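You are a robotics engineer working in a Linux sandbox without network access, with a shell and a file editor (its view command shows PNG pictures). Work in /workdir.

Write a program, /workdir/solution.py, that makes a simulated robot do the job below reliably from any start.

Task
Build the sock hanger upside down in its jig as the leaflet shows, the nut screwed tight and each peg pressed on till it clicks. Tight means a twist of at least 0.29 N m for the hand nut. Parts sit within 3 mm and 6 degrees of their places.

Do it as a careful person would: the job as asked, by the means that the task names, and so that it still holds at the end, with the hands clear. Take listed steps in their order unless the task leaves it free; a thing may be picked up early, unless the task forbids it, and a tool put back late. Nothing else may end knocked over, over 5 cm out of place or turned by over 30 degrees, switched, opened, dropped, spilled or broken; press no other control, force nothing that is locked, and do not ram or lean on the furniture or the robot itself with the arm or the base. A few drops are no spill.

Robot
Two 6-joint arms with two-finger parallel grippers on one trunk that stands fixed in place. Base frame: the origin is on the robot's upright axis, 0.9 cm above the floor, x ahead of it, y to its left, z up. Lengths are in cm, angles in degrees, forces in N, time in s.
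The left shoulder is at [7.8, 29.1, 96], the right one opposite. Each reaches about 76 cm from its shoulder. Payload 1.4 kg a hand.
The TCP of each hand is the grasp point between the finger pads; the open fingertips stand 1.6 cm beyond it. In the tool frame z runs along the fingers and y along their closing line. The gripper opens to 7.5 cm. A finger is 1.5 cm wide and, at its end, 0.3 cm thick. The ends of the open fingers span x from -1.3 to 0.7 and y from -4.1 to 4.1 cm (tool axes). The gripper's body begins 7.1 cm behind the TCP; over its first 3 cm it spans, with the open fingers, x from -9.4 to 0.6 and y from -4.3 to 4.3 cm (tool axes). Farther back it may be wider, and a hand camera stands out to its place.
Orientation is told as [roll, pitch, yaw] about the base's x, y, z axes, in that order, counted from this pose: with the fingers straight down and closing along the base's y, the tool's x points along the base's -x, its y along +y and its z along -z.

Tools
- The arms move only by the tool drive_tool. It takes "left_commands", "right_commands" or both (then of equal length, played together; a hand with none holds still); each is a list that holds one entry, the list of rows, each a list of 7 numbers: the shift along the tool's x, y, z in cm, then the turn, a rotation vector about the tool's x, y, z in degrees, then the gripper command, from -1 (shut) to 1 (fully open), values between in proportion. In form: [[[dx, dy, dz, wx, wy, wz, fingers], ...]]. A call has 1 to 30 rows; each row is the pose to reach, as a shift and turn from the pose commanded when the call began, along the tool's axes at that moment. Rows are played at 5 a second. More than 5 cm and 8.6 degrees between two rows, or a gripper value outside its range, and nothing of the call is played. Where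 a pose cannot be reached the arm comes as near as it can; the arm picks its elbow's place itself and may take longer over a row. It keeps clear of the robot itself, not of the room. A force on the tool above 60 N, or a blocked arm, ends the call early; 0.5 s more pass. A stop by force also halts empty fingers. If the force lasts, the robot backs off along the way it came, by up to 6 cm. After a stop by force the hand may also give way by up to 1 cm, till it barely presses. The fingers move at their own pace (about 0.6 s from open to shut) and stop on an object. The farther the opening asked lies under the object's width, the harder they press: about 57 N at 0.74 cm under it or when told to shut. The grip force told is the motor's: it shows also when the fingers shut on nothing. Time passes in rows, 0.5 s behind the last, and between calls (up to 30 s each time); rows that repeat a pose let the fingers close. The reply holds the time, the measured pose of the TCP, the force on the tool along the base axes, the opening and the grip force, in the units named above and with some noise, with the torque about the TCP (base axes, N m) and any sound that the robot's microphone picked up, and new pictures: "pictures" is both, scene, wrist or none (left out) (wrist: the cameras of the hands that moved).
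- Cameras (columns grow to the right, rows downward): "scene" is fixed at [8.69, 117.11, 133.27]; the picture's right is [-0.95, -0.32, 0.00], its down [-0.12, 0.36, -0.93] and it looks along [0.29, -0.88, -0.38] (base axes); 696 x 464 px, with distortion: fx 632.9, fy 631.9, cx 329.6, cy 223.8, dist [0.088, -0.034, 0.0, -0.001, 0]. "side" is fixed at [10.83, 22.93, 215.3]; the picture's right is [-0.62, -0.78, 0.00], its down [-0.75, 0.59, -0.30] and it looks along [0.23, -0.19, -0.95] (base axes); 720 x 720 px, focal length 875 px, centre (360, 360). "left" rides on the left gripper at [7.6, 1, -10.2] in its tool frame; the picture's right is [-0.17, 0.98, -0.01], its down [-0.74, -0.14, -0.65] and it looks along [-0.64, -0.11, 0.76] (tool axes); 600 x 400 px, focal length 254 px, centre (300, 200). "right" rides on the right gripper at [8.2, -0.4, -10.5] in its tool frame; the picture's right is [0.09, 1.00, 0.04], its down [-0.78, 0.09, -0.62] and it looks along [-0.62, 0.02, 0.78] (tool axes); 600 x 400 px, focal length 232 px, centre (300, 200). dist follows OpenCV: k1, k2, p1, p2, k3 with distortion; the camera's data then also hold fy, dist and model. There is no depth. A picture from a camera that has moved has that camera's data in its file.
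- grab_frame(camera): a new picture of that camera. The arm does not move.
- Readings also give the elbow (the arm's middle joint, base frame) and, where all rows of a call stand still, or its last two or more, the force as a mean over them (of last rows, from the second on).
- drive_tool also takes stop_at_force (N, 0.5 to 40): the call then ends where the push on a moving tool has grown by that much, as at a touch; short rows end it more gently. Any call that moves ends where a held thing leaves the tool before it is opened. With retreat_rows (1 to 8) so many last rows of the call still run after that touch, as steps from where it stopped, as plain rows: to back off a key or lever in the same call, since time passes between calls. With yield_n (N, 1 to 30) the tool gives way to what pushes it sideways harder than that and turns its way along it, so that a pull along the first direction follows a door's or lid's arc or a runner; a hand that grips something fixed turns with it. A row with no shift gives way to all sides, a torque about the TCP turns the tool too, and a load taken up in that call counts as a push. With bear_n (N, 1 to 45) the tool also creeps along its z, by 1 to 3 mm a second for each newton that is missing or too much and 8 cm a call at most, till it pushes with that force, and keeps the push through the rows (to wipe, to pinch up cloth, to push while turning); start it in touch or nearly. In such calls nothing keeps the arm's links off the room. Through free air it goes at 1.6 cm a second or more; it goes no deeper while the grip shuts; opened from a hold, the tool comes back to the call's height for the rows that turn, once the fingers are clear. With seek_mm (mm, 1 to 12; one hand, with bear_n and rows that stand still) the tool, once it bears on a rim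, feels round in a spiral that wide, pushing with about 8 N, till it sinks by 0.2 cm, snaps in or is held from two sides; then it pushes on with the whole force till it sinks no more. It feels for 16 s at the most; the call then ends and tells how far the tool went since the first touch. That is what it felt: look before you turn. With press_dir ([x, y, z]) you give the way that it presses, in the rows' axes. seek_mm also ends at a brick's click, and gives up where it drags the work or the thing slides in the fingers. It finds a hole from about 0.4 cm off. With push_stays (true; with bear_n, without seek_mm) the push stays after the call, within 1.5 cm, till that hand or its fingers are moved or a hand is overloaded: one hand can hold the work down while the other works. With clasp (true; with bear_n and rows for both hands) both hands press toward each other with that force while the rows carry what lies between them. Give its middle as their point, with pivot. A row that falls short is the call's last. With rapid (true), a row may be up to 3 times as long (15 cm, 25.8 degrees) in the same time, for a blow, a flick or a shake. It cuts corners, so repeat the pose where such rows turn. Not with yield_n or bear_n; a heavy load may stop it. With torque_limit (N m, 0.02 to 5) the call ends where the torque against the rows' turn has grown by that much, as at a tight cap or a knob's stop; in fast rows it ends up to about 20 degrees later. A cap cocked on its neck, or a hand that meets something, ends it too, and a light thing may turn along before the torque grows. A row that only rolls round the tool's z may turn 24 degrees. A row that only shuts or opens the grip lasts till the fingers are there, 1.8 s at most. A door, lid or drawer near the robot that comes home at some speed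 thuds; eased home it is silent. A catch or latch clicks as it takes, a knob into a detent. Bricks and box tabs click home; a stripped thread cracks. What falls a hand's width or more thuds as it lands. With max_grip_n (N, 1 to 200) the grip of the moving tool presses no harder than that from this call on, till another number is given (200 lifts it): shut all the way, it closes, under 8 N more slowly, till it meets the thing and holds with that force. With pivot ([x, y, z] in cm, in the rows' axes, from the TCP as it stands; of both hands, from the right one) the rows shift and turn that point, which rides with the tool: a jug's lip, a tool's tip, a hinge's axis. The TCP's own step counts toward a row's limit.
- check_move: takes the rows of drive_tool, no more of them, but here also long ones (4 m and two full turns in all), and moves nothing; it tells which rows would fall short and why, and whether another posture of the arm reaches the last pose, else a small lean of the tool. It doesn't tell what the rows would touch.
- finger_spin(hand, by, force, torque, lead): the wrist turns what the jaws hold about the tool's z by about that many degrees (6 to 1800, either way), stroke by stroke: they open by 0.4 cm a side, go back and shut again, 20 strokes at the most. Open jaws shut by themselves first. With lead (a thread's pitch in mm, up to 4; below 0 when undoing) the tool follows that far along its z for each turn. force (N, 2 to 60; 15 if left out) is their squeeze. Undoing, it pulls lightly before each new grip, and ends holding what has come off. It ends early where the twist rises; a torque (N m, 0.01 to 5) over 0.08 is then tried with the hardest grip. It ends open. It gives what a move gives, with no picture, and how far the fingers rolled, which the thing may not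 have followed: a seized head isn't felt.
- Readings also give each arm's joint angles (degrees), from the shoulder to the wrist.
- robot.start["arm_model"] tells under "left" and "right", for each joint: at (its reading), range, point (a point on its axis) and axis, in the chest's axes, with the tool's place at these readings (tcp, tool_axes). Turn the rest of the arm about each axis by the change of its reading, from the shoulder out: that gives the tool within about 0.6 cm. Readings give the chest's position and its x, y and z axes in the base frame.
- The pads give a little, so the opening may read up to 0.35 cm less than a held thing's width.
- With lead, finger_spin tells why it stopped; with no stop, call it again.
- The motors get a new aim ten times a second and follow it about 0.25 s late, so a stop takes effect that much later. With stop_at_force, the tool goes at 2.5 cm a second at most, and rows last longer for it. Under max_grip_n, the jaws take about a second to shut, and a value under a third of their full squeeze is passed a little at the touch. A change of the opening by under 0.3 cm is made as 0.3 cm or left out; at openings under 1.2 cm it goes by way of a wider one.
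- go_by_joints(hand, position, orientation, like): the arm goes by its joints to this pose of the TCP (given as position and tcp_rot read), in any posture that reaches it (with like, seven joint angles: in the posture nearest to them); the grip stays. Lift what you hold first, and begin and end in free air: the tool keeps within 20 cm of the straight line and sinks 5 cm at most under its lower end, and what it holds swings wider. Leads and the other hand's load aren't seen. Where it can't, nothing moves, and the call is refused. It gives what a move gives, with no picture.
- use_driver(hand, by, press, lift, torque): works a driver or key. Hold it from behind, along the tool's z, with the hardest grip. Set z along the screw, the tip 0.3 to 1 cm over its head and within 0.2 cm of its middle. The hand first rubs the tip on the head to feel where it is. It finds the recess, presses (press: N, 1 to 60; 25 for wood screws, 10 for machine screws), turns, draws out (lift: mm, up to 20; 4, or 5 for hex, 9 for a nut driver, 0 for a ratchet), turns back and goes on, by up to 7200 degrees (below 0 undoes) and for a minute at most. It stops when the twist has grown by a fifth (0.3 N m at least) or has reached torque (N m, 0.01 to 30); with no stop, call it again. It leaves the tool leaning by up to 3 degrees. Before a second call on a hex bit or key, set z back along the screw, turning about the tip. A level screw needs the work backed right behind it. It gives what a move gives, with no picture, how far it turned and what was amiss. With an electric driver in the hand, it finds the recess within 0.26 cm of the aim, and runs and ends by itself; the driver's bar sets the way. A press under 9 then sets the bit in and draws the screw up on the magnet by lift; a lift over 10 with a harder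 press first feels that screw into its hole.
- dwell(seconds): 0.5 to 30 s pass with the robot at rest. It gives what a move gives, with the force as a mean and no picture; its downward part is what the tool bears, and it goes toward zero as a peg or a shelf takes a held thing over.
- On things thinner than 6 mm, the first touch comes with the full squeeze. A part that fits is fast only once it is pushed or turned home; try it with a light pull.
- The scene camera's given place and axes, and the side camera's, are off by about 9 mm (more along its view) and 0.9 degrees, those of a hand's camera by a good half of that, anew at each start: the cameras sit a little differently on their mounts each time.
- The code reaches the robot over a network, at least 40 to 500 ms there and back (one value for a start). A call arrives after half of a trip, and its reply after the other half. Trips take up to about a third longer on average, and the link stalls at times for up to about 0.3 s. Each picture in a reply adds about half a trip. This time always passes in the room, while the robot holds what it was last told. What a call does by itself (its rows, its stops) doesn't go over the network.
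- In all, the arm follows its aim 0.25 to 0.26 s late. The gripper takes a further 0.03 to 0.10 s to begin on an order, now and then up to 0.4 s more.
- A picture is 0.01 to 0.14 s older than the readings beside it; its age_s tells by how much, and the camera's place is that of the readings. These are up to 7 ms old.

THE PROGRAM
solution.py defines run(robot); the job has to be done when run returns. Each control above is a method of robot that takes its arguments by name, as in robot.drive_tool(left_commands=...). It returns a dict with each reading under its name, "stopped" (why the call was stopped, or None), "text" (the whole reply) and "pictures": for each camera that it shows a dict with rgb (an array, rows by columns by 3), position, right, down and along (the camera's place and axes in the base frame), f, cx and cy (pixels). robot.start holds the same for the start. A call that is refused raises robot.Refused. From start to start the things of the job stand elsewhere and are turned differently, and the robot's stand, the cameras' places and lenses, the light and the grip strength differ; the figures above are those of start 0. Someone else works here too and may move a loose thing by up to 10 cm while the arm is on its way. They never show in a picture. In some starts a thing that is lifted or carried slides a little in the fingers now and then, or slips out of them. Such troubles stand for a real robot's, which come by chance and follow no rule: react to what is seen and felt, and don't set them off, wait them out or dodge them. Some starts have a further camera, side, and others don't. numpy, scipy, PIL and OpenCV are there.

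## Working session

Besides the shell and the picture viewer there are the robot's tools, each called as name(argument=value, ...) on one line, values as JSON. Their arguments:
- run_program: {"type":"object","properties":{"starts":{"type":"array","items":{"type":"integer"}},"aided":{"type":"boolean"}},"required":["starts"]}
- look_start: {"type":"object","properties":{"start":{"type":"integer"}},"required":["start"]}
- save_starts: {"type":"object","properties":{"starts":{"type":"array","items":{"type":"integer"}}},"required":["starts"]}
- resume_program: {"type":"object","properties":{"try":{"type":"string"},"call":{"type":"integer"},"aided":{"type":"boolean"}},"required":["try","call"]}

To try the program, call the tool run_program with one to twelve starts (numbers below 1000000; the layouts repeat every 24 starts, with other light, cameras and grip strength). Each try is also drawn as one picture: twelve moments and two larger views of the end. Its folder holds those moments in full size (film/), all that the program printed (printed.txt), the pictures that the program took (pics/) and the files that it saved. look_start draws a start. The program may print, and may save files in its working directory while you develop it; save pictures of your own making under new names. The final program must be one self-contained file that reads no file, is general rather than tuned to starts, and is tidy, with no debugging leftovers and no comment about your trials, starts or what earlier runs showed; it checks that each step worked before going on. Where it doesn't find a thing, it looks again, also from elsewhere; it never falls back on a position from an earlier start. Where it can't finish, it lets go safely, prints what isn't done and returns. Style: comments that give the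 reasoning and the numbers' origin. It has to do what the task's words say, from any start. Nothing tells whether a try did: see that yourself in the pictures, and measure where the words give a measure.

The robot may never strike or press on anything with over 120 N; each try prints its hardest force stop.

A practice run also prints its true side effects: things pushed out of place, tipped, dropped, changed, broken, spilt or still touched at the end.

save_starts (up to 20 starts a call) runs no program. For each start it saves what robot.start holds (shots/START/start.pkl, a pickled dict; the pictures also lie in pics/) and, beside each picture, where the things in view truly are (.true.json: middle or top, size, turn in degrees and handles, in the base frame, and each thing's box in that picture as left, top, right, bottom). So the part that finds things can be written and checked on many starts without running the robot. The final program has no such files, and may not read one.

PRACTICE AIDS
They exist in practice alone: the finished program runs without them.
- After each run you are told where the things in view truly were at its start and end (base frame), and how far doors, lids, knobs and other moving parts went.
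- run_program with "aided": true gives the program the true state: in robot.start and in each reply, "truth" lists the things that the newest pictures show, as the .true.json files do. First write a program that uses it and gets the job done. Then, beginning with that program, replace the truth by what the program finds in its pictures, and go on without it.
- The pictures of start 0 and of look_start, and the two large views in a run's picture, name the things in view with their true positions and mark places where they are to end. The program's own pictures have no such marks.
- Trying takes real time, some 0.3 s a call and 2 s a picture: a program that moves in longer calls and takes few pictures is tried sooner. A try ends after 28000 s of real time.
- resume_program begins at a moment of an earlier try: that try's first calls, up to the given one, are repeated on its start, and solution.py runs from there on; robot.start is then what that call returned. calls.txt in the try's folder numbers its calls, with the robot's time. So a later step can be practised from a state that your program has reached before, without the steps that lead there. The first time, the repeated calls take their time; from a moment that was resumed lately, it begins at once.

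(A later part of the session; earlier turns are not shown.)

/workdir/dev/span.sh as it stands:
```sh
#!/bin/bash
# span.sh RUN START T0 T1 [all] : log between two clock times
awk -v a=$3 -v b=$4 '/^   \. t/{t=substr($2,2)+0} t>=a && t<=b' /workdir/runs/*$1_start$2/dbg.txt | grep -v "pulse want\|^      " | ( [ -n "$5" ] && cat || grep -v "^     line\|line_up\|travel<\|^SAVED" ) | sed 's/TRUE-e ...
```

```bash
cd /workdir && wc -l src/* && python dev/brief.py 049 61 | tail -40
```

```text
   144 src/10_geom.py
   105 src/20_shape.py
    63 src/25_kit.py
   274 src/30_vision.py
   180 src/35_estimator.py
   317 src/40_hand.py
   151 src/50_cell.py
   383 src/55_find.py
   260 src/60_plan.py
   153 src/62_rake.py
   298 src/65_handling.py
   182 src/68_fasten.py
   230 src/70_job.py
   101 src/90_dbg.py
  2841 total
 101 STOCK 1.045 
 101 CLEAR? blue [41.99 -6.16 75.69] 0.7 0.7
 101 v201  blue l x2.9 y180 t24 s0/0 (42,-6) c8.0 relay |T
 134 v206  RAKE? blue [ 75.91 -21.06 74.1 ] [('r', -10.5, array([-1.5, -8.5]), No |
 162 v208  RAKE? blue [ 76.74 -25.47 74.11] [('r', -6.0, array([ -1.8, -10.3]), N |
 162 v208  teal r x3.6 y0 t-24 s0/0 (22,20) c3.6 relay | !the arm is not where it was
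 201 CLEAR? blue [59.62 -3.64 76.01] 3.1 2.6
 201 v211  blue r x2.9 y180 t34 s-10/0 (60,-4) c11.5 relay |T
 239 CLEAR? blue [ 78.34 -23.36 75.18] None None
 239 v216  RAKE? blue [ 76.72 -25.6 74.27] [('r', -5.6, array([ -1.8, -10.3]), No |
 239 v216  teal l x-2.4 y180 t-24 s0/0 (31,25) c14.7 relay |T
 284 v221  RAKE? blue [ 76.67 -25.54 74.3 ] [('r', -5.6, array([ -1.8, -10.3]), N |
 284 v221  teal r x-4.2 y180 t-24 s0/0 (32,24) c6.8 relay |
 318 v224  RAKE? blue [ 76.65 -25.53 74.31] [('r', -10.0, array([-8. , -6.7]), No |
 349 v231  RAKE? blue [ 75.56 -28.59 74.26] [('r', -9.9, array([-5.3, -9.1]), Non | !there is no spot for the arm
 380 v239 !there is no spot for the arm
 382 v239 !there is no spot for the arm
 385 v239 !there is no spot for the arm
 387 v239 !there is no spot for the arm
 389 v239 !there is no spot for the arm
 392 v239 !there is no spot for the arm
 394 v239 !there is no spot for the arm
 397 v239 !there is no spot for the arm
 399 v239 !there is no spot for the arm
 401 v239 !there is no spot for the arm
 404 v239 !there is no spot for the arm
 406 v239 !there is no spot for the arm
```

```bash
cd /workdir && cat src/70_job.py
```

```text
# ---------------------------------------------------------------------------
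# The job, in the leaflet's order: the arms on the hub's pins, the disc, the
# nut, yellow pegs on the inner studs, blue ones on the outer, red on the nut
# ---------------------------------------------------------------------------

class Job(Fastener):
    RISKY = 11  # what a grip costs whose fingers come down 40 degrees askew, or brush another part

    def __init__(self, robot):
        super().__init__(robot)
        self.planner, self.seats, self.troubles = Raker(self), {}, (Setback, robot.Refused)
        self.ready, self.strokes_left = set(), 50

    def seats_for(self, material, built):
        """The leaflet's places for the parts of a colour, on what has been built so far."""
        if material == "teal":
            places = [(self.hub, pose(axes=turn(Z * 90 * k)) @ pose(X * (PIN_RADIUS - ARM_HOLE))) for k in range(4)]
        elif material == "orange":
            places = [(self.hub, pose(Z * ARM_HEIGHT))]
        elif material == "dark":
            places = [(built["orange"][0].part, pose(Z * DISC_HEIGHT))]
        elif material == "red":
            places = [(built["dark"][0].part, pose(Z * NUT_HEIGHT))]
        else:
            places = [(arm.part, pose((ARM_STUDS[material], 0, ARM_HEIGHT))) for arm in built["teal"]]
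        return [Seat(*place) for place in places]

    def confirm(self, hand, seat):
        """Check that a part shows on its seat, from other sides too if need be. If not, it is loose again, or lost."""
        part, picture = seat.part, hand.picture()
        for attempt in range(4):
            if attempt:
                hand, picture = self.inspect(self.middle(part))
            for thing in (self.jig, seat.base):
                self.track(hand, picture, thing)
            there, free = (self.fit(hand, picture, part, doubt(slack, 8 * slack)) for slack in (0, 0.4))
            shift = norm(apply(free.pose, self.hole(part)) - apply(there.start, self.hole(part)))
            moved = free.support > 0.7 and free.merit > there.merit + 0.12
            askew = moved and shift > (0.7 if part.kind == "peg" else 0.4)
            dbg("  CONFIRM", "%.2f/%.2f %.2f/%.2f shift %.2f" % (there.support, free.support, there.merit, free.merit, shift), truth_of(part, self.scale))  #DBG
            if askew and attempt:
                break
            if moved and not askew:
                part.frame = free.pose
                self.estimator.put(part, doubt(0.2, 3), seat.base)
            if not askew and self.track(hand, picture, part) or part.kind == "peg" and seat.fast:
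                return
        seat.part, seat.fast, part.mounted = None, False, False
        if askew:
            part.frame = free.pose
            self.estimator.put(part, doubt(0.2, 3), seat.base)
        else:
            self.lose(part)
        raise Setback(f"the {part.kind} did not stay on its seat")

    def mount(self, leg):
        hand, part, seat = leg.hand, leg.part, leg.seat
        part.kind = KIT[part.material][0]  # however it stood
        if part.kind == "peg":
            seat.fast = self.plug(leg)
        else:
            self.thread(leg)
        if part.kind in ("arm", "disc"):
            self.lower(leg)
            seat.fast = True
        self.let_go(hand, seat)
        self.confirm(hand, seat)

    def carry(self, leg):
        style = leg.hand, leg.grasp.yaw, leg.grasp.tilt
        toll = self.planner.mistrust[style] + 3
        self.planner.mistrust[style] += toll  # it stays only if the leg fails
        self.pick(leg)
        if leg.seat:
            self.mount(leg)
            self.planner.mistrust.clear()
        else:
            if leg.end is not None:
                self.lay_down(leg.hand, leg.end)
            self.planner.mistrust[style] -= toll

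    def rake(self, part, seats):
        """Slide a part along till it is easy to grip; tells whether there was a way to."""
        raked = False
        while part and self.strokes_left and (stroke := self.planner.stroke_for(part)):
            raked = True
            self.strokes_left -= 1
            if stroke.fetch:
                self.planner.mistrust[stroke.hand] += 0.5  # if it gets nowhere, the other hand is to try
                self.carry(stroke.fetch)
            elif (part := self.stroke(part, stroke)) and (leg := self.planner.plan(part, seats, True)) and leg.risk < self.RISKY - 3:
                break
        for hand in self.hands:
            if hand.held:
                self.lay_down(hand, self.planner.spot_for(hand))
        return raked

    def make_ready(self):
        """Clear the jig, and fetch what is out of reach or would be once the hanger stands; tells whether all is ready."""
        built, ghosts = {}, []
        for material, (kind, count) in KIT.items():
            self.gather(material, count)
            seats = built[material] = self.seats_for(material, built)
            for seat in seats:
                seat.part = Thing(kind, SHAPES[kind], material, seat.pose(self.scale))
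                seat.part.mounted = True
                ghosts.append(seat.part)
            for part in self.loose(material):
                if part not in self.ready and self.fetch(part, seats, ghosts):
                    return False
                self.ready.add(part)
        return True

    def fetch(self, part, seats, ghosts):
        """Take a part a step toward the open table if it lies in the jig, or badly; tells whether it did."""
        later, in_jig = self.planner.plan(part, seats, True, ghosts), self.heights(self.middle(part)[None], ("jig",))[0]
        hemmed_in = in_jig or not later or later.risk > 5 and norm(part.position - self.jig.position) < 22
        now = hemmed_in and self.planner.plan(part, seats, True, direct=False)
        if hemmed_in: dbg("CLEAR?", part.material, part.position, later and round(later.risk, 1), now and round(now.risk, 1))  #DBG
        leg = now if now and (in_jig or not later or later.risk > now.risk + 3) else later
        if (not leg or leg.risk > self.RISKY) and self.rake(part, seats):
            return True
        if leg is not later:
            self.carry(leg)
        return leg is not later

    def advance(self, material, seats):
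        """Take a loose part of a colour one step toward one of these seats."""
        self.gather(material, len(seats), 1)
        parts = self.loose(material)
        # Far seats first: the hand has to reach over the near ones.
        for seat in sorted(seats, key=lambda seat: -norm(seat.pose(self.scale)[:2, 3])):
            for relays, limit in ((False, 9), (True, math.inf)):
                legs = [self.planner.plan(part, [seat], relays) for part in parts]
                legs = [leg for leg in legs if leg and leg.cost < limit]
                if legs:
                    leg = min(legs, key=lambda leg: leg.cost)
                    if leg.risk < self.RISKY + 3 or not self.rake(leg.part, seats):
                        self.carry(leg)
                    return
        if not any(self.rake(part, seats) for part in parts):
            raise Setback(f"no {material} {KIT[material][0]} is in sight and in reach")

    def find_hanger(self):
        """Make sure, from several sides if need be, that the hanger still sits in its jig."""
        for _ in range(5):
            hand, _ = self.inspect(self.hub.position + Z * 2)
            self.rattle(5)
            self.hanger_seen = any(self.look(hand, [self.jig] + self.hanger)[1:])
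            if self.hanger_seen:
                return
        raise Mishap("the hanger has left its jig")

    def fill(self, material):
        """Take the next step with the parts of a colour; tells whether they are all fast on their seats."""
        if not self.hanger_seen and len(self.hanger) > 1:  # the bare white hub may be lost in glare
            self.find_hanger()
        seats = self.seats.setdefault(material, self.seats_for(material, self.seats))
        for seat in seats:
            if seat.part and not seat.fast:
                if seat.tried:
                    self.confirm(self.inspect(seat.part.position)[0], seat)
                seat.tried = True
                seat.fast = self.tighten(seat) if seat.part.kind == "nut" else self.press_home(seat)
                break
        else:
            if not all(seat.part for seat in seats):
                self.advance(material, [seat for seat in seats if seat.part is None])
        checkpoint(self, material + str(sum(bool(seat.part) + bool(seat.fast) for seat in seats) / 2))  #DBG
        return all(seat.fast for seat in seats)

    def recover(self):
        """Lift the hands out of trouble, and lay down what they still hold."""
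        for hand in self.hands:
            if not hand.parked:
                hand.relax()
                if not hand.held and hand.opening < hand.gap + 0.1:
                    hand.grip(hand.gap + SPARE)
                hand.move(nudged(hand.model.pose, Z * np.clip(self.table + 20 - hand.model.pose[2, 3], 0, 3.5)))
            if hand.held and hand.gap < 0.2:
                self.lose(hand.held)
                hand.held = None
            elif hand.held:
                self.lay_down(hand, self.planner.spot_for(hand))

    def persist(self, step, *arguments):
        """Repeat a step till it tells that it is done; after a setback, get clear first."""
        setback = None
        for _ in range(40):
            try:
                if setback:
                    self.recover()
                setback = None
                if step(*arguments):
                    return
            except self.troubles as trouble:
                setback = trouble
                dbg("SETBACK", setback); DBG["setbacks"] += 1; assert DBG["setbacks"] < DBG["most"]  #DBG
        raise setback or Setback("it makes no headway")

    def build(self):
        for step in (self.survey, self.take_stock, self.make_ready):
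            self.persist(step)
        for material in KIT:
            self.persist(self.fill, material)

    def withdraw(self):
        """Put down what is still held, and park both hands clear of the work."""
        self.recover()
        for hand in self.hands:
            if not hand.parked:
                self.travel(hand, hand.park)
        return True

    def undone(self):
        counts = {material: count - sum(seat.fast for seat in self.seats.get(material, ())) for material, (_, count) in KIT.items()}
        return ", ".join(f"{count} {material} {KIT[material][0]}(s)" for material, count in counts.items() if count)


def run(robot):
    job = Job(robot)
    try:
        job.build()
        print("The sock hanger is built: the nut is tight and every peg is home.")
    except (Mishap, *job.troubles) as trouble:
        print(f"Stopped, as {trouble}. Not fixed in place: {job.undone()}.")
    with contextlib.suppress(*job.troubles):
        job.persist(job.withdraw)
    flush_pic()  #DBG
```

```bash
cd /workdir && cat src/60_plan.py src/62_rake.py
```

```text
# ---------------------------------------------------------------------------
# Planning. The arms reach far only with the fingers leaning outward, and a
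# lying peg has to end upright, so one grip often can't take a part to its
# seat. Then the part is laid on a free spot and gripped anew, by either hand.
# ---------------------------------------------------------------------------

PAD = np.array([(x, 0, z) for z in np.arange(-0.5, 1.6, 0.1) for x in np.arange(0.5, -0.7 + 0.845 * (z - 1.58), -0.1)])
PAD_LENGTH = 2.6  # of a finger, level, as far as it comes down beside a part
SPARE = 1.3  # the fingers open this much wider than a part
# A lying peg's level frame (x toward its jaws, z up) in its own, where x is the side that is up.
LYING = pose(axes=np.array([Z, -Y, X]).T)
ALL_ROUND = range(0, 360, 15)
# How the fingers may come down askew on a part: turned about the upright, and leaning sideways.
SKEWS = dict.fromkeys(PARTS, list(itertools.product(ALL_ROUND, [0]))) | {
    "arm": list(itertools.product(range(-40, 41, 20), [0])), "peg": list(itertools.product(range(-50, 51, 10), (-15, 0, 15)))}


class Grasp:
    """A tool pose in a part's frame, with the pads' patch between two heights centred on x.

    The pads turn the part till their closing line has only those of the part's axes in it that square names.
    """

    def __init__(self, x, low, high, yaw, tilt, width, cost, final=True, square=(1, 1, 0), frame=np.eye(4)):
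        axes = tool_axes(yaw, tilt)
        pad = PAD @ axes.T
        lift = low - pad[:, 2].min() + 0.08
        middle = pad[pad[:, 2] + lift < high].mean(0)
        self.pinch, self.from_pinch = frame @ pose(X * x), pose((-middle[0], -middle[1], lift), axes)
        self.tool = self.pinch @ self.from_pinch
        self.yaw, self.tilt, self.width, self.final, self.square = yaw, tilt, width, final, square
        self.cost = cost + 0.4 * ((tilt - 10) / 40)**2
        self.label = (x, low, yaw, tilt)  #DBG

    def askew(self, kind, yaw, lean):
        """For fingers that come down askew: the tool's pose, the part's width between them, and the added cost.

        A long part swings round as they shut. Of leaning fingers, the lower one is to stand on the floor.
        """
        span, cost = self.width, 0.0
        if kind in ("arm", "peg") and (yaw or lean):
            span = (span + PAD_LENGTH * math.sin(abs(yaw) * RAD)) / math.cos(yaw * RAD)
            cost = (abs(yaw) / 12)**1.6 * (1 + (kind == "arm")) + abs(lean) / 4 if self.yaw % 180 == 0 else math.inf
        lift = max((span + SPARE + 0.6) / 2 * math.sin(abs(lean) * RAD) - 0.35, 0)
        return self.pinch @ pose(Z * lift, turn(Z * yaw) @ turn(X * lean)) @ self.from_pinch, span, cost


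def grasps_for(kind):
    tilts = (-32, -24, -12, 0, 12, 24, 34, 44)
    if kind == "arm":
        body = [Grasp(x, 0.22, ARM_HEIGHT, yaw, tilt, 2 * ARM_HALF_WIDTH, cost + 0.3 * (yaw != 0), abs(x) < 3, Y)
                for x, cost in ((-2.4, 0), (0.6, 0.7), (-4.2, 1.5), (3.6, 1.5)) for yaw in (0, 180) for tilt in tilts]
        return body + [Grasp(ARM_STUDS["yellow"], ARM_HEIGHT + 0.15, ARM_HEIGHT + STUD_HEIGHT, yaw, tilt, 2 * STUD_RADIUS, 6, False)
                       for yaw in (-120, -90, -60, 60, 90, 120) for tilt in (20, 32, 44)]
    if kind == "peg":
        across = [Grasp(x, low, 0.6, yaw, tilt, 2 * PEG_RADIUS, cost, low < -0.3 and x > 2.5, frame=LYING)
                  for x, low, cost in ((2.85, -0.47, 0), (3.7, -0.42, 1.0), (0.8, -0.55, 2.0), (2.6, 0.15, 6.0))
                  for yaw in (0, 180) for tilt in tilts + (-38, 48)]
        return across + [Grasp(PEG_LENGTH / 2, -0.32, 0.4, yaw + off, tilt, PEG_LENGTH, 3 + abs(off) / 5, False, (1, 1, 1), LYING)
                         for yaw in (90, -90) for off in (0, -15, 15) for tilt in (-20, 0, 20, 34, 44)]
    radius, low, high = {"disc": (DISC_RADIUS, 0.2, DISC_HEIGHT), "nut": (NUT_RADIUS, 0.3, 1.3)}.get(kind, (PEG_RADIUS, 1.5, 4.2))
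    return [Grasp(0, low, high, 0, tilt, 2 * radius, 0) for tilt in tilts]


GRASPS = {kind: grasps_for(kind) for kind in PARTS}
# Held by its end so, an arm stands out ahead on the camera's side, and hangs upright from a tool that leans far out.
STICK_GRASPS = [grasp for grasp in GRASPS["arm"] if not grasp.final and grasp.tilt < -20 and inverse(grasp.tool)[0, 3] > 0]


@functools.lru_cache
def approaches(kind):
    """The tool poses, widths and costs of Grasp.askew, as tables by skew and grasp."""
    table = [[grasp.askew(kind, *skew) for grasp in GRASPS[kind]] for skew in SKEWS[kind]]
    return [np.array([[entry[k] for entry in row] for row in table]) for k in range(3)]


def bearing(part):
    """The frame that a loose part's grasps refer to: its own, but a peg's roll is left out."""
    if part.kind != "peg":
        return part.pose
    along = part.pose[:3, 2]
    level = unit(np.cross(along, Z))
    return pose(part.position, np.array([np.cross(level, along), level, along]).T)


# One carry: a hand grips a part and takes it to the tool pose end: on a seat, on the table if seat is None, and
# nowhere if end is None too. Of the cost of the part's whole way, risk is the share of this first grip.
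Leg = collections.namedtuple("Leg", "cost risk hand part grasp skew end seat")


class Seat:
    """A part's place on the thing that carries it."""

    def __init__(self, base, frame):
        self.base, self.frame, self.part = base, frame, None
        self.fast = self.tried = False  # whether the part is home for good, and whether that has been tried

    def pose(self, scale):
        return self.base.pose @ pose(self.frame[:3, 3] * scale, self.frame[:3, :3])


class Planner:
    REGRIP = 4.0  # the cost of laying a part down on the way

    def __init__(self, place):
        self.place = place
        self.mistrust = collections.Counter()  # added costs of what has failed lately
        self.shunned = []  # places where a part did not come to rest on the table

    def free_table(self, things):
        """A map, in centimetres with the robot in its middle, of the room to these things and the known ground's rim."""
        free = np.zeros((240, 240), np.uint8)
        cv2.fillConvexPoly(free, cv2.convexHull(np.int32(self.place.ground + 120.5)), 1)
        free = cv2.dilate(free, np.ones((3, 3), np.uint8))
        for x, y, _ in self.shunned:
            cv2.circle(free, (int(x + 120.5), int(y + 120.5)), 4, 0, cv2.FILLED)
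        for thing in things:
            for corners in thing.shape.corners:
                cv2.fillConvexPoly(free, cv2.convexHull(np.int32(apply(thing.pose, corners * self.place.scale)[:, :2] + 120.5)), 0)
        return cv2.distanceTransform(free, cv2.DIST_L2, 5).T

    def spots(self, part):
        """Poses on the bare table, with their costs."""
        place = self.place
        free = self.free_table(thing for thing in place.things if thing is not part)
        rest = {"peg": turn(Y * 3) @ LYING[:3, :3].T}.get(part.kind, np.eye(3))
        grid = np.array(list(itertools.product(range(20, 70, 4), range(-68, 69, 4))))
        frames, costs = [], []
        for yaw in range(0, 360, 30):
            axes = turn(Z * yaw) @ rest
            points = CLOUDS[part.kind] * place.scale @ axes.T
            origins = grid - points[:, :2].mean(0)
            cells = np.int32(origins[:, None] + points[:, :2] + 120.5)
            for origin, room in zip(origins, free[cells[..., 0], cells[..., 1]].min(1)):
                if room > 1.9:
                    frames.append(pose((*origin, place.table - points[:, 2].min()), axes))
                    costs.append(4 / min(room, 7))
        return frames, costs

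    def cost_of(self, hand, tool, gaps, obstacles, load=None):
        """The cost of coming down on a pose from above with the first gap between the fingers, and of the others there."""
        worst = 0.0
        for rise, gap in [(0, gap) for gap in gaps] + [(1.5, gaps[0]), (3.5, gaps[0])]:
            links = hand.model.links_for(nudged(tool, Z * rise))
            if joint_room(hand.model.joints_for(links)) < 2:
                return math.inf
            worst = max(worst, self.place.cost_at(hand, links, min(gap, hand.OPEN), obstacles, load))
            if worst >= CLASH:
                return math.inf
        return worst

    def spot_for(self, hand):
        """A pose of the tool that lays the held part on the table: flat, or else with the fingers as in a usual grip."""
        place, part = self.place, hand.held
        frames, spot_costs = self.spots(part)
        if not place.heights(apply(hand.source, CLOUDS[part.kind] * place.scale), ("jig", "board", *PARTS)).any():
            frames, spot_costs = frames + [hand.source], spot_costs + [8]  # back to where it came from
        flat = inverse(part.frame)
        if part.kind == "peg":  # any side of it may be up
            flat = pose(axes=turn(-Z * heading(-flat[:3, 2]))) @ flat
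        tools = place.grounded(hand, np.vstack([np.reshape(frames, (-1, 4, 4)) @ grip for grip in (flat, GRASPS[part.kind][4].tool)]))
        room = joint_room(hand.model.links_for(tools))
        costs = np.add.outer((0, 20), spot_costs).ravel() + 6 / np.clip(room, 2, 25) + norm(tools[:, :3, 3] - part.position) / 40
        costs += 6 * ramp(norm((tools[:, :3, 3] - MOUNT[hand.side])[:, :2]), 45, 65)  # far out, it is hard to pick up again
        least, best = math.inf, None
        for index in np.argsort(costs):
            if costs[index] < least and room[index] > 2:
                total = costs[index] + self.cost_of(hand, nudged(tools[index], Z * 0.3), [hand.gap + SPARE], place.obstacles(hand))
                if total < least:
                    least, best = total, tools[index]
        if best is None:
            raise Setback(f"there is no spot for the {part.kind}")
        return best

    def roofed(self, part, ghosts):
        """Whether a part would catch on the hanger if it were lifted straight up."""
        place = self.place
        above = place.cloud(part) * (1, 1, 0) + Z * place.hub.position[2]
        return any(thing.shape.distances(apply(inverse(thing.pose), above) / place.scale, 1).min() < 0.3
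                   for thing in (*place.things, *ghosts) if thing.mounted)

    def plan(self, part, seats, relays, ghosts=(), direct=True, wielder=None):
        """The first leg of the cheapest way to one of the seats, or into the hand that is to wield it as a stick; or None.

        Costs start as reach alone; the costly check for room is made only for what lies on the best way so far.
        """
        place, kind = self.place, part.kind
        grasps, skews = GRASPS[kind], SKEWS[kind]
        grips = list(itertools.product(place.hands, grasps))
        lying = nudged(bearing(part), Z * max(place.table - place.cloud(part)[:, 2].min(), 0))  # whatever the estimate's error
        goals = [(seat, seat.pose(place.scale) @ pose(axes=turn(Z * yaw))) for seat in seats for yaw in ((0,) if kind == "arm" else ALL_ROUND)]
        goals = goals or [(None, lying)]
        spots, spot_costs = self.spots(part) if relays else ([], [])
        # One row for each skew at the start, then for each goal, then for each spot; one column for each grip.
        starts, spans, tolls = approaches(kind)
        ends = np.array([frame for _, frame in goals] + spots)[:, None] @ np.array([grasp.tool for grasp in grasps])
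        tools = np.concatenate([lying @ starts, ends])
        is_start, is_goal, is_spot = np.split(np.arange(len(tools)), (len(skews), len(skews) + len(goals)))
        links = np.concatenate([hand.model.links_for(tools) for hand in place.hands], 1)
        room = joint_room(links)
        costs = np.where(room < 2, np.inf, 6 / np.clip(room, 2, 25))
        costs += np.interp(np.abs(links[..., 4]), (45, 68, 78), (0, 1, 6))  # near 90 degrees the wrist is singular
        costs += 5 * ramp(np.abs(links[..., 5]), 108, 116)  # a part may sit some degrees askew in the fingers
        costs += [(grasp.cost + self.mistrust[hand, grasp.yaw, grasp.tilt]) / 2 for hand, grasp in grips]
        costs[is_start] += np.tile(tolls, 2) + 10 * self.roofed(part, ghosts)
        costs[is_goal] += [0 if grasp.final else np.inf for _, grasp in grips]
        costs[is_spot] += np.reshape(spot_costs, (-1, 1))
        unchecked, haste = np.ones(costs.shape, bool), 0.5
        if wielder:
            costs[is_goal] = [0 if hand is wielder and grasp in STICK_GRASPS else np.inf for hand, grasp in grips]
            unchecked[is_goal] = False
        for _ in range(2500):
            # The longer the search, the more it favours what it has checked already.
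            way = self.cheapest(costs + unchecked * haste, is_start, is_goal, is_spot, direct)
            if way is None:
                return None
            fresh = [step for step in way if unchecked[step]]
            if not fresh:
                (start, grip), (end, _) = way[:2]
                hand, grasp = grips[grip]
                total = sum(costs[step] for step in way) + self.REGRIP * (len(way) / 2 - 1)
                seat = goals[end - len(skews)][0] if len(way) == 2 else None
                tool = None if wielder and len(way) == 2 else tools[end, grip % len(grasps)]
                return Leg(total, costs[start, grip], hand, part, grasp, skews[start], tool, seat)
            for row, grip in fresh:
                hand, grasp = grips[grip]
                span = spans[row, grip % len(grasps)] if row in is_start else grasp.width
                obstacles = place.obstacles(hand, part) + ([] if row in is_goal else list(ghosts))
                gaps = span * place.scale + SPARE, grasp.width * place.scale
                costs[row, grip] += self.cost_of(hand, tools[row, grip % len(grasps)], gaps, obstacles)
                unchecked[row, grip] = False
                if costs[row, grip] == math.inf:
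                    break
            else:
                haste += 0.05
        return None

    def cheapest(self, costs, starts, goals, spots, direct):
        """The cheapest chain of (row, grip) pairs from a start to a goal, with up to three regrips."""
        grips = np.arange(costs.shape[1])
        first, last = starts[costs[starts].argmin(0)], goals[costs[goals].argmin(0)]
        to_go, stages, best, way = costs[last, grips], [], math.inf, None
        for regrips in range(4 if len(spots) else 1):
            if regrips:
                onward = costs[spots] + to_go
                via = costs[spots] + onward.min(1)[:, None] + self.REGRIP
                to_go = via.min(0)
                stages.insert(0, (via.argmin(0), onward.argmin(1)))
            totals = costs[first, grips] + to_go
            if totals.min() < best and (regrips or direct):
                best, grip = totals.min(), totals.argmin()
                way = [(first[grip], grip)]
                for spot_of, grip_of in stages:
                    spot = spot_of[grip]
                    way += [(spots[spot], grip), (spots[spot], grip_of[spot])]
                    grip = grip_of[spot]
                way.append((last[grip], grip))
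        return way


# ---------------------------------------------------------------------------
# Raking. A part that lies too far out or too tight for the open fingers is
# slid along: with the shut fingertips, or with a loose hanger arm for a stick.
# ---------------------------------------------------------------------------

TIP_RADIUS = 0.7  # of the stick's end; leaning fingertips come to about the same


class Floor:
    """The ground around a part that is to be slid. Places on it are complex numbers, counted from the part's middle."""

    CELL, REACH = 0.5, 36

    def __init__(self, place, part, ground):
        self.middle, cloud = place.middle(part), place.cloud(part)
        self.grid = level_grid(self.middle, self.REACH, self.CELL)
        level = min(place.heights(cloud).max(), PLATE * place.scale)
        self.middle[2] = place.table + level
        heights = place.heights(self.grid.reshape(-1, 3), ("jig", "board", "leaflet", *PARTS), part)
        free = heights.reshape(self.grid.shape[:2]) < level + 0.5
        self.room = self.CELL * (ndimage.distance_transform_edt(free) - ndimage.distance_transform_edt(~free) + 0.5 - free)
        self.slope = np.tensordot((1j, 1), np.gradient(self.room), 1)
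        self.rim = ndimage.map_coordinates(ground, np.moveaxis(self.grid[..., :2], 2, 0) + 120, order=0)
        # From above, the part counts as a bar with round ends.
        outline = (cloud - self.middle) @ (1, 1j, 0)
        self.axis = np.exp(0.5j * np.angle((outline**2).sum()))
        self.radius = np.ptp((outline / self.axis).imag) / 2
        self.half = max(np.ptp((outline / self.axis).real) / 2 - self.radius, 0)
        self.inertia = np.mean(np.abs(outline)**2)

    def at(self, values, places):
        return ndimage.map_coordinates(values, (np.array([places.imag, places.real]) + self.REACH) / self.CELL, order=1)

    def points(self, places):
        return self.middle + np.stack([places.real, places.imag, 0 * places.real], -1)

    def way_left(self):
        """How far it is from each place, round the walls, to an open one in easy reach.

        Tight passages count longer, and so do those far out: beyond 72 cm, not even a stick gets behind the part.
        """
        near, *reaches = (norm((self.grid - point)[..., :2]) for point in (self.middle, *MOUNT.values()))
        reach = np.minimum(*reaches)
        faults = np.abs(reach - 38) - 11, 4.5 - np.minimum(self.room, self.rim), (4 - near) / 4
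        left = 8 * np.maximum(faults, 0).sum(0)
        step = self.CELL * (np.interp(self.room, (0, 0.8, 2.7), (20, 3, 1)) + 5 * (self.rim == 0) + 3 * ramp(reach, 64, 72))
        for _ in range(100):
            straight, slant = (cv2.erode(left, cv2.getStructuringElement(form, (3, 3))) for form in (cv2.MORPH_CROSS, cv2.MORPH_RECT))
            left = np.min([left, straight + step, slant + math.sqrt(2) * step], 0)
        return left

    def nearest(self, tip, middle, axis):
        return middle + axis * np.clip(((tip - middle) / axis).real, -self.half, self.half)

    def slide(self, tip, way):
        """Push the part slowly, in thought, from where tips touch it; yields its spine every 2 mm, and whether it has jammed."""
        middle, axis, jammed = 0 * tip, self.axis + 0 * tip, False

        def shove(point, normal, force, depth):
            lever = np.conj(point - middle)
            spin = (lever * force).imag / self.inertia
            amount = np.maximum(depth, 0) / ((force / normal).real + (lever * normal).imag * spin)
            return middle + amount * force, axis * np.exp(1j * amount * spin)

        while True:
            tip = tip + 0.2 * way
            gap = self.nearest(tip, middle, axis) - tip
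            normal, depth = np.exp(1j * np.angle(gap)), self.radius + TIP_RADIUS - np.abs(gap)
            jammed = jammed | (depth > 0.6) | (self.at(self.room, tip) < TIP_RADIUS)
            force = normal * np.exp(1j * np.clip(np.angle(way / normal), -0.35, 0.35))  # within the cone of friction
            middle, axis = shove(tip + normal * TIP_RADIUS, normal, force, depth)
            for along in np.linspace(-self.half, self.half, 5):
                point = middle + axis * along
                normal = np.exp(1j * np.angle(self.at(self.slope, point)))
                middle, axis = shove(point, normal, normal, self.radius - self.at(self.room, point))
            yield np.array([middle - axis * self.half, middle, middle + axis * self.half]), jammed

    def strokes(self):
        """The strokes that bring the part on: their starts, their ends, and their mean gains if they stray by 4 mm."""
        way, share, stray = np.meshgrid(np.exp(1j * RAD * np.arange(0, 360, 20)), np.linspace(-0.75, 0.75, 7), (0, -0.4, 0.4))
        aside = 1j * way * (share * (self.half * np.abs((self.axis / way).imag) + self.radius) + stray)
        line = aside + np.multiply.outer(np.arange(-10, 10, 0.1), way)
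        touching = np.abs(self.nearest(line, 0, self.axis) - line) < self.radius + TIP_RADIUS
        touch, left = np.take_along_axis(line, touching.argmax(0)[None], 0)[0], self.way_left()
        before = self.at(left, self.axis * self.half * np.arange(-1, 2)).mean()
        found = []
        for steps, (spine, jammed) in zip(range(1, 41), self.slide(touch, way)):
            for run_up in (0.6, 2.5) if steps in (12, 24, 40) else ():  # leaning fingers need the longer one
                gain = np.where(jammed, -10, before - self.at(left, spine).mean(0)).mean(-1) - 0.1 * run_up
                start, end = ((touch + way * length)[..., 0] for length in (-run_up, 0.2 * steps))
                good = (gain > 0.5) & (self.at(self.room, start) > TIP_RADIUS)
                found.append((self.points(start[good]), self.points(end[good]), gain[good]))
        return [np.concatenate(column) for column in zip(*found)]


# A hand takes its tool from the pose start along shift; or else it first has to make the carry fetch, to get a stick.
Stroke = collections.namedtuple("Stroke", "cost hand start shift fetch")


class Raker(Planner):
    def stroke_with(self, hand, load, starts, ends, gains):
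        """The best of these strokes for a hand with shut fingers, or with a stick and its pose in the tool; or None.

        The fingers needn't close level for it, so the tool may roll its camera aside and lean far out.
        """
        place, tip = self.place, SHUT_TIP
        if load:
            tip = np.array(sorted(apply(load[1], load[0].shape.corners[0] * place.scale), key=norm)[4:])
        axes = np.array([tool_axes(heading(starts[0] - MOUNT[hand.side]) + swivel, tilt) @ turn(Z * roll) for swivel, tilt, roll in
                         itertools.product(range(-45, 46, 15), (0, 20, 35, 44, 52, 60, 70), range(-100, 101, 25))])
        tools = np.array([pose((*-corners.mean(0)[:2], -corners[:, 2].min()), turned) for turned in axes for corners in [tip @ turned.T]])
        tools = np.tile(tools, (2, len(starts), 1, 1, 1))
        tools[..., :3, 3] += np.array([starts, ends])[:, :, None]
        room = joint_room(hand.model.links_for(tools)).min(0)
        costs = np.where(room < 2, np.inf, 8 / np.clip(room, 2, 25)) + 3 * (1 + axes[:, 2] @ unit(tip.mean(0)))
        costs += [[self.mistrust[hand, heading(shift) // 45] - 3 * math.sqrt(gain)] for shift, gain in zip(ends - starts, gains)]
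        unchecked, dislike, obstacles = np.ones(costs.shape, bool), np.zeros(costs.shape), place.obstacles(hand, load and load[0])
        for _ in range(1500):
            best = np.unravel_index((costs + unchecked * dislike).argmin(), costs.shape)
            start, shift = tools[0][best], (ends - starts)[best[0]]
            if costs[best] > 8:
                break
            if not unchecked[best]:
                return Stroke(costs[best], hand, start, shift, None)
            gap = 2 * ARM_HALF_WIDTH * bool(load)
            costs[best] += self.cost_of(hand, nudged(start, Z * 0.5), [gap], obstacles, load) / 2
            for share in (1, 0.66, 0.33):
                if costs[best] < math.inf:
                    fixed = [thing for thing in obstacles if thing.mounted or thing.kind not in PARTS]
                    costs[best] += self.cost_of(hand, nudged(start, shift * share + Z * 0.5), [gap], fixed, load) / 6
            unchecked[best] = False
            dislike[best[0]] += 0.1  # so the search spreads over other strokes and other leans
            dislike[:, best[1]] += 0.1
        return None

    def stroke_for(self, part):
        """The next stroke that rakes a part in, or None."""
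        place, options = self.place, []
        floor = Floor(place, part, self.free_table(()))
        strokes = floor.strokes()
        if not strokes[0].size:
            return None
        for hand in [hand for hand in place.hands if hand.held] or place.hands:
            options.append(self.stroke_with(hand, hand.load, *strokes))
            fetches = [self.plan(stick, (), True, wielder=hand) for stick in place.loose("teal") if stick is not part and not hand.held]
            fetch = min(filter(None, fetches), key=lambda leg: leg.cost, default=None)
            stroke = fetch and self.stroke_with(hand, (fetch.part, inverse(STICK_GRASPS[-1].tool)), *strokes)  # the shortest hold
            if stroke:
                options.append(stroke._replace(cost=stroke.cost + 1 + fetch.cost / 6 + self.mistrust[hand], fetch=fetch))
        dbg("RAKE?", part.material, floor.middle, [(s.hand.side[0], round(s.cost, 1), s.shift[:2].round(1), s.fetch and round(s.fetch.cost)) for s in options if s])  #DBG
        return min(filter(None, options), key=lambda stroke: stroke.cost, default=None)
```

```bash
cd /workdir && dev/span.sh 049 61 280 383 all | cut -c1-220 | tail -70
```

```text
 . t280.1 l move<lay_down [33.17 22.1 76.44] lag [-0.2 1.7 0.1 -2.2 0.2 0.8] F [-1.5, -0.4, 6.8] gap 1.5 
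 felt [-0.09 0.26 -0.14] [-1.5, -0.4, 6.8]
 . t281.2 l relax<let_go<lay_down [33.19 22.18 76.49] lag [-0.1 -0.3 -0. -0.4 -0.2 -0. ] F [0.5, -0.3, 0.5] gap 1.5 
 . t282.7 l grip<let_go<lay_down [33.17 22.18 76.5 ] lag [-0.1 -0.2 -0.1 -0.4 -0.1 0. ] F [0.7, 0.3, -0.3] gap 2.81 
 . t284.2 l move<let_go [33.48 22.02 80.07] lag [-0. -1.4 -1. 1.8 -0.1 -0. ] F [0.2, 0.8, -3.3] gap 2.81 
 laid True T [0.46 -0.34 0.14] tilt 0/0 foot [74.4, 76.6]
RAKE? blue [76.67 -25.54 74.3 ] [('r', -5.6, array([-1.8, -10.3]), None), ('r', -7.0, array([-6.6, -5.5]), 7)]
PICK arm teal right (-4.2, 0.22, 180, -24) (0, 0) [32.14 24.24 74.3 ] cost 6.8 relay
 . t291.1 l travel<travel [22.06 46.88 99.91] lag [0.7 -1.3 1.3 1.2 -1.5 -0.8] F [4.8, 3.8, 3.8] gap 2.81 
 . t292.7 l travel<travel [16.05 47.84 102.67] lag [0.8 -1.1 0.9 1.3 -1.3 -0.7] F [2.6, 4.7, 4.0] gap 2.81 
 . t293.8 l rest<travel<pick [16.09 47.86 102.67] lag [0.1 -0.1 0. 0. -0.1 0.1] F [0.4, 0.9, 1.1] gap 2.81 
 . t300.9 r travel<pick [33.34 20.3 81.32] lag [-0.4 1.9 -0.8 -1.5 0.6 0.5] F [-1.8, -0.1, 3.1] gap 2.9 
 . t302.2 r travel<pick [33.55 20.58 79.18] lag [-0.5 1.7 -0. -1.1 0.5 0.3] F [0.2, 0.6, 3.3] gap 2.9 
 . t304.3 r move<settle [33.93 20.37 77.31] lag [-0.6 1.5 0.2 -1.1 -0.9 0.7] F [1.8, 2.7, 1.9] gap 2.9 
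 . t305.8 r pulse<settle<pick [33.98 20.4 76.82] lag [-0.2 -0.4 -1.8 1.6 -0.1 -0.4] F [-1.6, -1.1, -2.0] gap 2.9 
 . t307.1 r pulse<settle<pick [34.05 20.53 77.06] lag [-0.1 -1.3 0.5 -0.4 -0. 0.2] F [-1.1, -1.0, -2.4] gap 2.9 
 . t308.3 r pulse<settle<pick [34. 20.42 77.23] lag [-0.1 -0.6 -0.4 0.1 -0. -0.1] F [5.2, 7.7, -1.1] gap 2.9 
 . t310.2 r move<pick [34.32 20.91 76.65] lag [0.3 1.1 0.3 -2.1 -1.1 0.8] F [-10.6, -12.5, 2.3] gap 2.9 
 . t311.5 r pulse<settle<pick [34.15 20.53 76.49] lag [0. -0.1 -0. -0.6 0.1 0.1] F [-4.9, -5.0, 0.8] gap 2.9 
 . t312.8 r pulse<settle<pick [34.33 20.73 76.73] lag [-0.1 -0.2 0.2 0. 0. -0.2] F [-6.7, -8.9, -0.1] gap 2.9 
 . t314.0 r pulse<settle<pick [34.29 20.69 76.71] lag [-0. 0.2 -0.3 0.2 -0. -0.2] F [-6.5, -8.8, 0.7] gap 2.9 
 . t315.3 r pulse<settle<pick [34.03 20.55 76.4 ] lag [-0.1 -0. -0.7 0.2 -0.2 -0.2] F [6.4, 8.2, -0.8] gap 2.9 
 at grasp err [-0.09 -0.07 0.09] T [0.48 -0.29 0.13] tilt 0/1 foot [74.4, 76.6]
 . t316.8 r grip<shut<pick [34.03 20.56 76.43] lag [-0.1 0. -0.6 0.1 -0.2 -0.2] F [7.2, 7.7, 0.4] gap 1.51 
 . t318.3 r move<pick [34.08 20.66 79.92] lag [-0.1 -2.6 -0.4 1.1 -0. -0.1] F [0.6, 1.4, -5.1] gap 1.51 
 lifted gap 1.51 T [0.56 -0.34 0.15] tilt 0/1 foot [77.9, 80.1]
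RAKE? blue [76.65 -25.53 74.31] [('r', -10.0, array([-8. , -6.7]), None)]
 . t325.9 r travel<stroke [76.91 -25.45 88.53] lag [0.6 2.4 -0.5 -1.4 -0.7 -0.2] F [1.1, -1.0, 3.7] gap 1.5 
 . t327.4 r move<settle [77. -25.25 86.78] lag [0.8 1.9 -1.8 -1.5 -1.4 -0.8] F [-14.2, -3.5, 1.5] gap 1.5 
 . t328.7 r pulse<settle<stroke [77.04 -25.03 86.67] lag [0.1 -0.5 -0.1 -0.3 -0.4 0.1] F [2.7, 0.4, -1.5] gap 1.5 
 . t330.0 r pulse<settle<stroke [77.12 -24.8 86.78] lag [-0.1 -0.4 -0.1 -0.5 -0.1 0.1] F [3.6, 0.1, -0.7] gap 1.5 
 . t336.1 r stroke<rake [69.27 -31.17 85.15] lag [-0.6 -1.3 1.6 1.4 0.5 -1.8] F [10.7, 1.2, -2.5] gap 1.5 
 . t337.8 r move<stroke [69.41 -31.25 88.76] lag [0.4 -1.9 -1.5 1.7 -1. -0.9] F [-0.2, -1.5, -5.6] gap 1.5 
 RAKED [-8.04 -6.75 0. ] T [-1.04 -2.75 0.09] tilt 93/92 foot [74.2, 76.2] yaw before -126 [0. 46. 2. -27. -11. 30.]
 . t342.0 r travel<inspect [62.05 -29.76 90.95] lag [0.2 -2.1 1.5 -2.3 1.1 -0.7] F [14.8, -0.1, 2.1] gap 1.5 
 . t343.8 r travel<inspect [61.89 -29.76 90.33] lag [0.5 -2.1 -0.1 -1.2 1.1 -0.8] F [16.7, -0.2, 1.7] gap 1.5 
 . t345.3 r travel<inspect [62.12 -29.67 90.99] lag [0.5 -1.7 -1.5 1.6 1.1 -0.4] F [1.9, -1.0, -4.3] gap 1.5 
 . t349.7 r travel<inspect [66.37 -34.68 84.7 ] lag [-0.2 1.2 1.3 -2.2 0.7 0.9] F [0.0, -0.5, 3.6] gap 1.5 
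RAKE? blue [75.56 -28.59 74.26] [('r', -9.9, array([-5.3, -9.1]), None)]
 . t357.1 r travel<stroke [76.38 -23.22 88.83] lag [-0. 1.1 1.6 -2.5 -0.5 -0.5] F [3.1, 0.4, 2.9] gap 1.5 
 . t358.6 r pulse<settle<stroke [76.4 -23.36 87.81] lag [0. -0.6 -0.8 1. 0. -0.1] F [-4.2, -0.1, -1.1] gap 1.5 
 . t364.7 r stroke<rake [71.28 -32.18 85.75] lag [-0.5 -1.4 1.4 1.6 0.5 -1.2] F [12.4, 1.8, -1.3] gap 1.5 
 . t366.4 r move<stroke [71.26 -32.34 89.33] lag [0.6 -1.8 -1.7 1.6 -1.3 -0.7] F [-0.5, -0.7, -5.9] gap 1.5 
 RAKED [-5.25 -9.09 0. ] T [-2.95 -6.49 0.17] tilt 93/93 foot [74.2, 76.2] yaw before -122 [-2. 48. -6. -22. 2. -0.]
 . t370.2 r travel<inspect [62.35 -32.87 90.8 ] lag [-0.5 -2.3 1.6 -2.5 -0.6 0.5] F [15.1, 0.8, 3.3] gap 1.5 
 . t372.1 r travel<inspect [61.92 -35.47 90.37] lag [-0.3 -3.1 2.1 -2.4 1. 0.7] F [17.6, -0.8, 2.6] gap 1.5 
 . t373.7 r travel<inspect [61.79 -35.4 90.24] lag [0.4 -2.8 1.3 -1.9 0.6 -0.7] F [16.9, -1.9, 1.3] gap 1.5 
 . t375.4 r travel<inspect [61.57 -35.36 90.34] lag [0.4 -2. -0. -1.3 0.8 0.8] F [15.9, -2.2, 2.0] gap 1.5 
 . t377.0 r travel<inspect [61.8 -35.43 91.11] lag [0.4 -0.8 -0.9 1. -1. 0.7] F [3.4, -1.9, -0.7] gap 1.5 
SETBACK there is no spot for the arm
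 . t378.5 r relax<recover<persist [61.84 -35.38 91.12] lag [0. -0.3 -0.4 0.1 -0.2 -0. ] F [-3.6, 0.4, -1.5] gap 1.5 
 . t380.2 r move<recover [61.87 -35.35 94.52] lag [0. 2.2 -2.2 2.2 0. -0. ] F [-16.8, 1.1, -6.0] gap 1.5 
SETBACK there is no spot for the arm
 . t381.3 r relax<recover<persist [61.75 -35.35 94.6 ] lag [-0. -0.4 0.2 -0.7 -0. 0. ] F [10.5, -1.1, 3.4] gap 1.5 
 . t382.6 r move<recover [61.75 -35.35 94.59] lag [-0. -0.2 0.1 -0.3 -0. 0. ] F [7.8, -0.7, 3.4] gap 1.5 
SETBACK there is no spot for the arm
```

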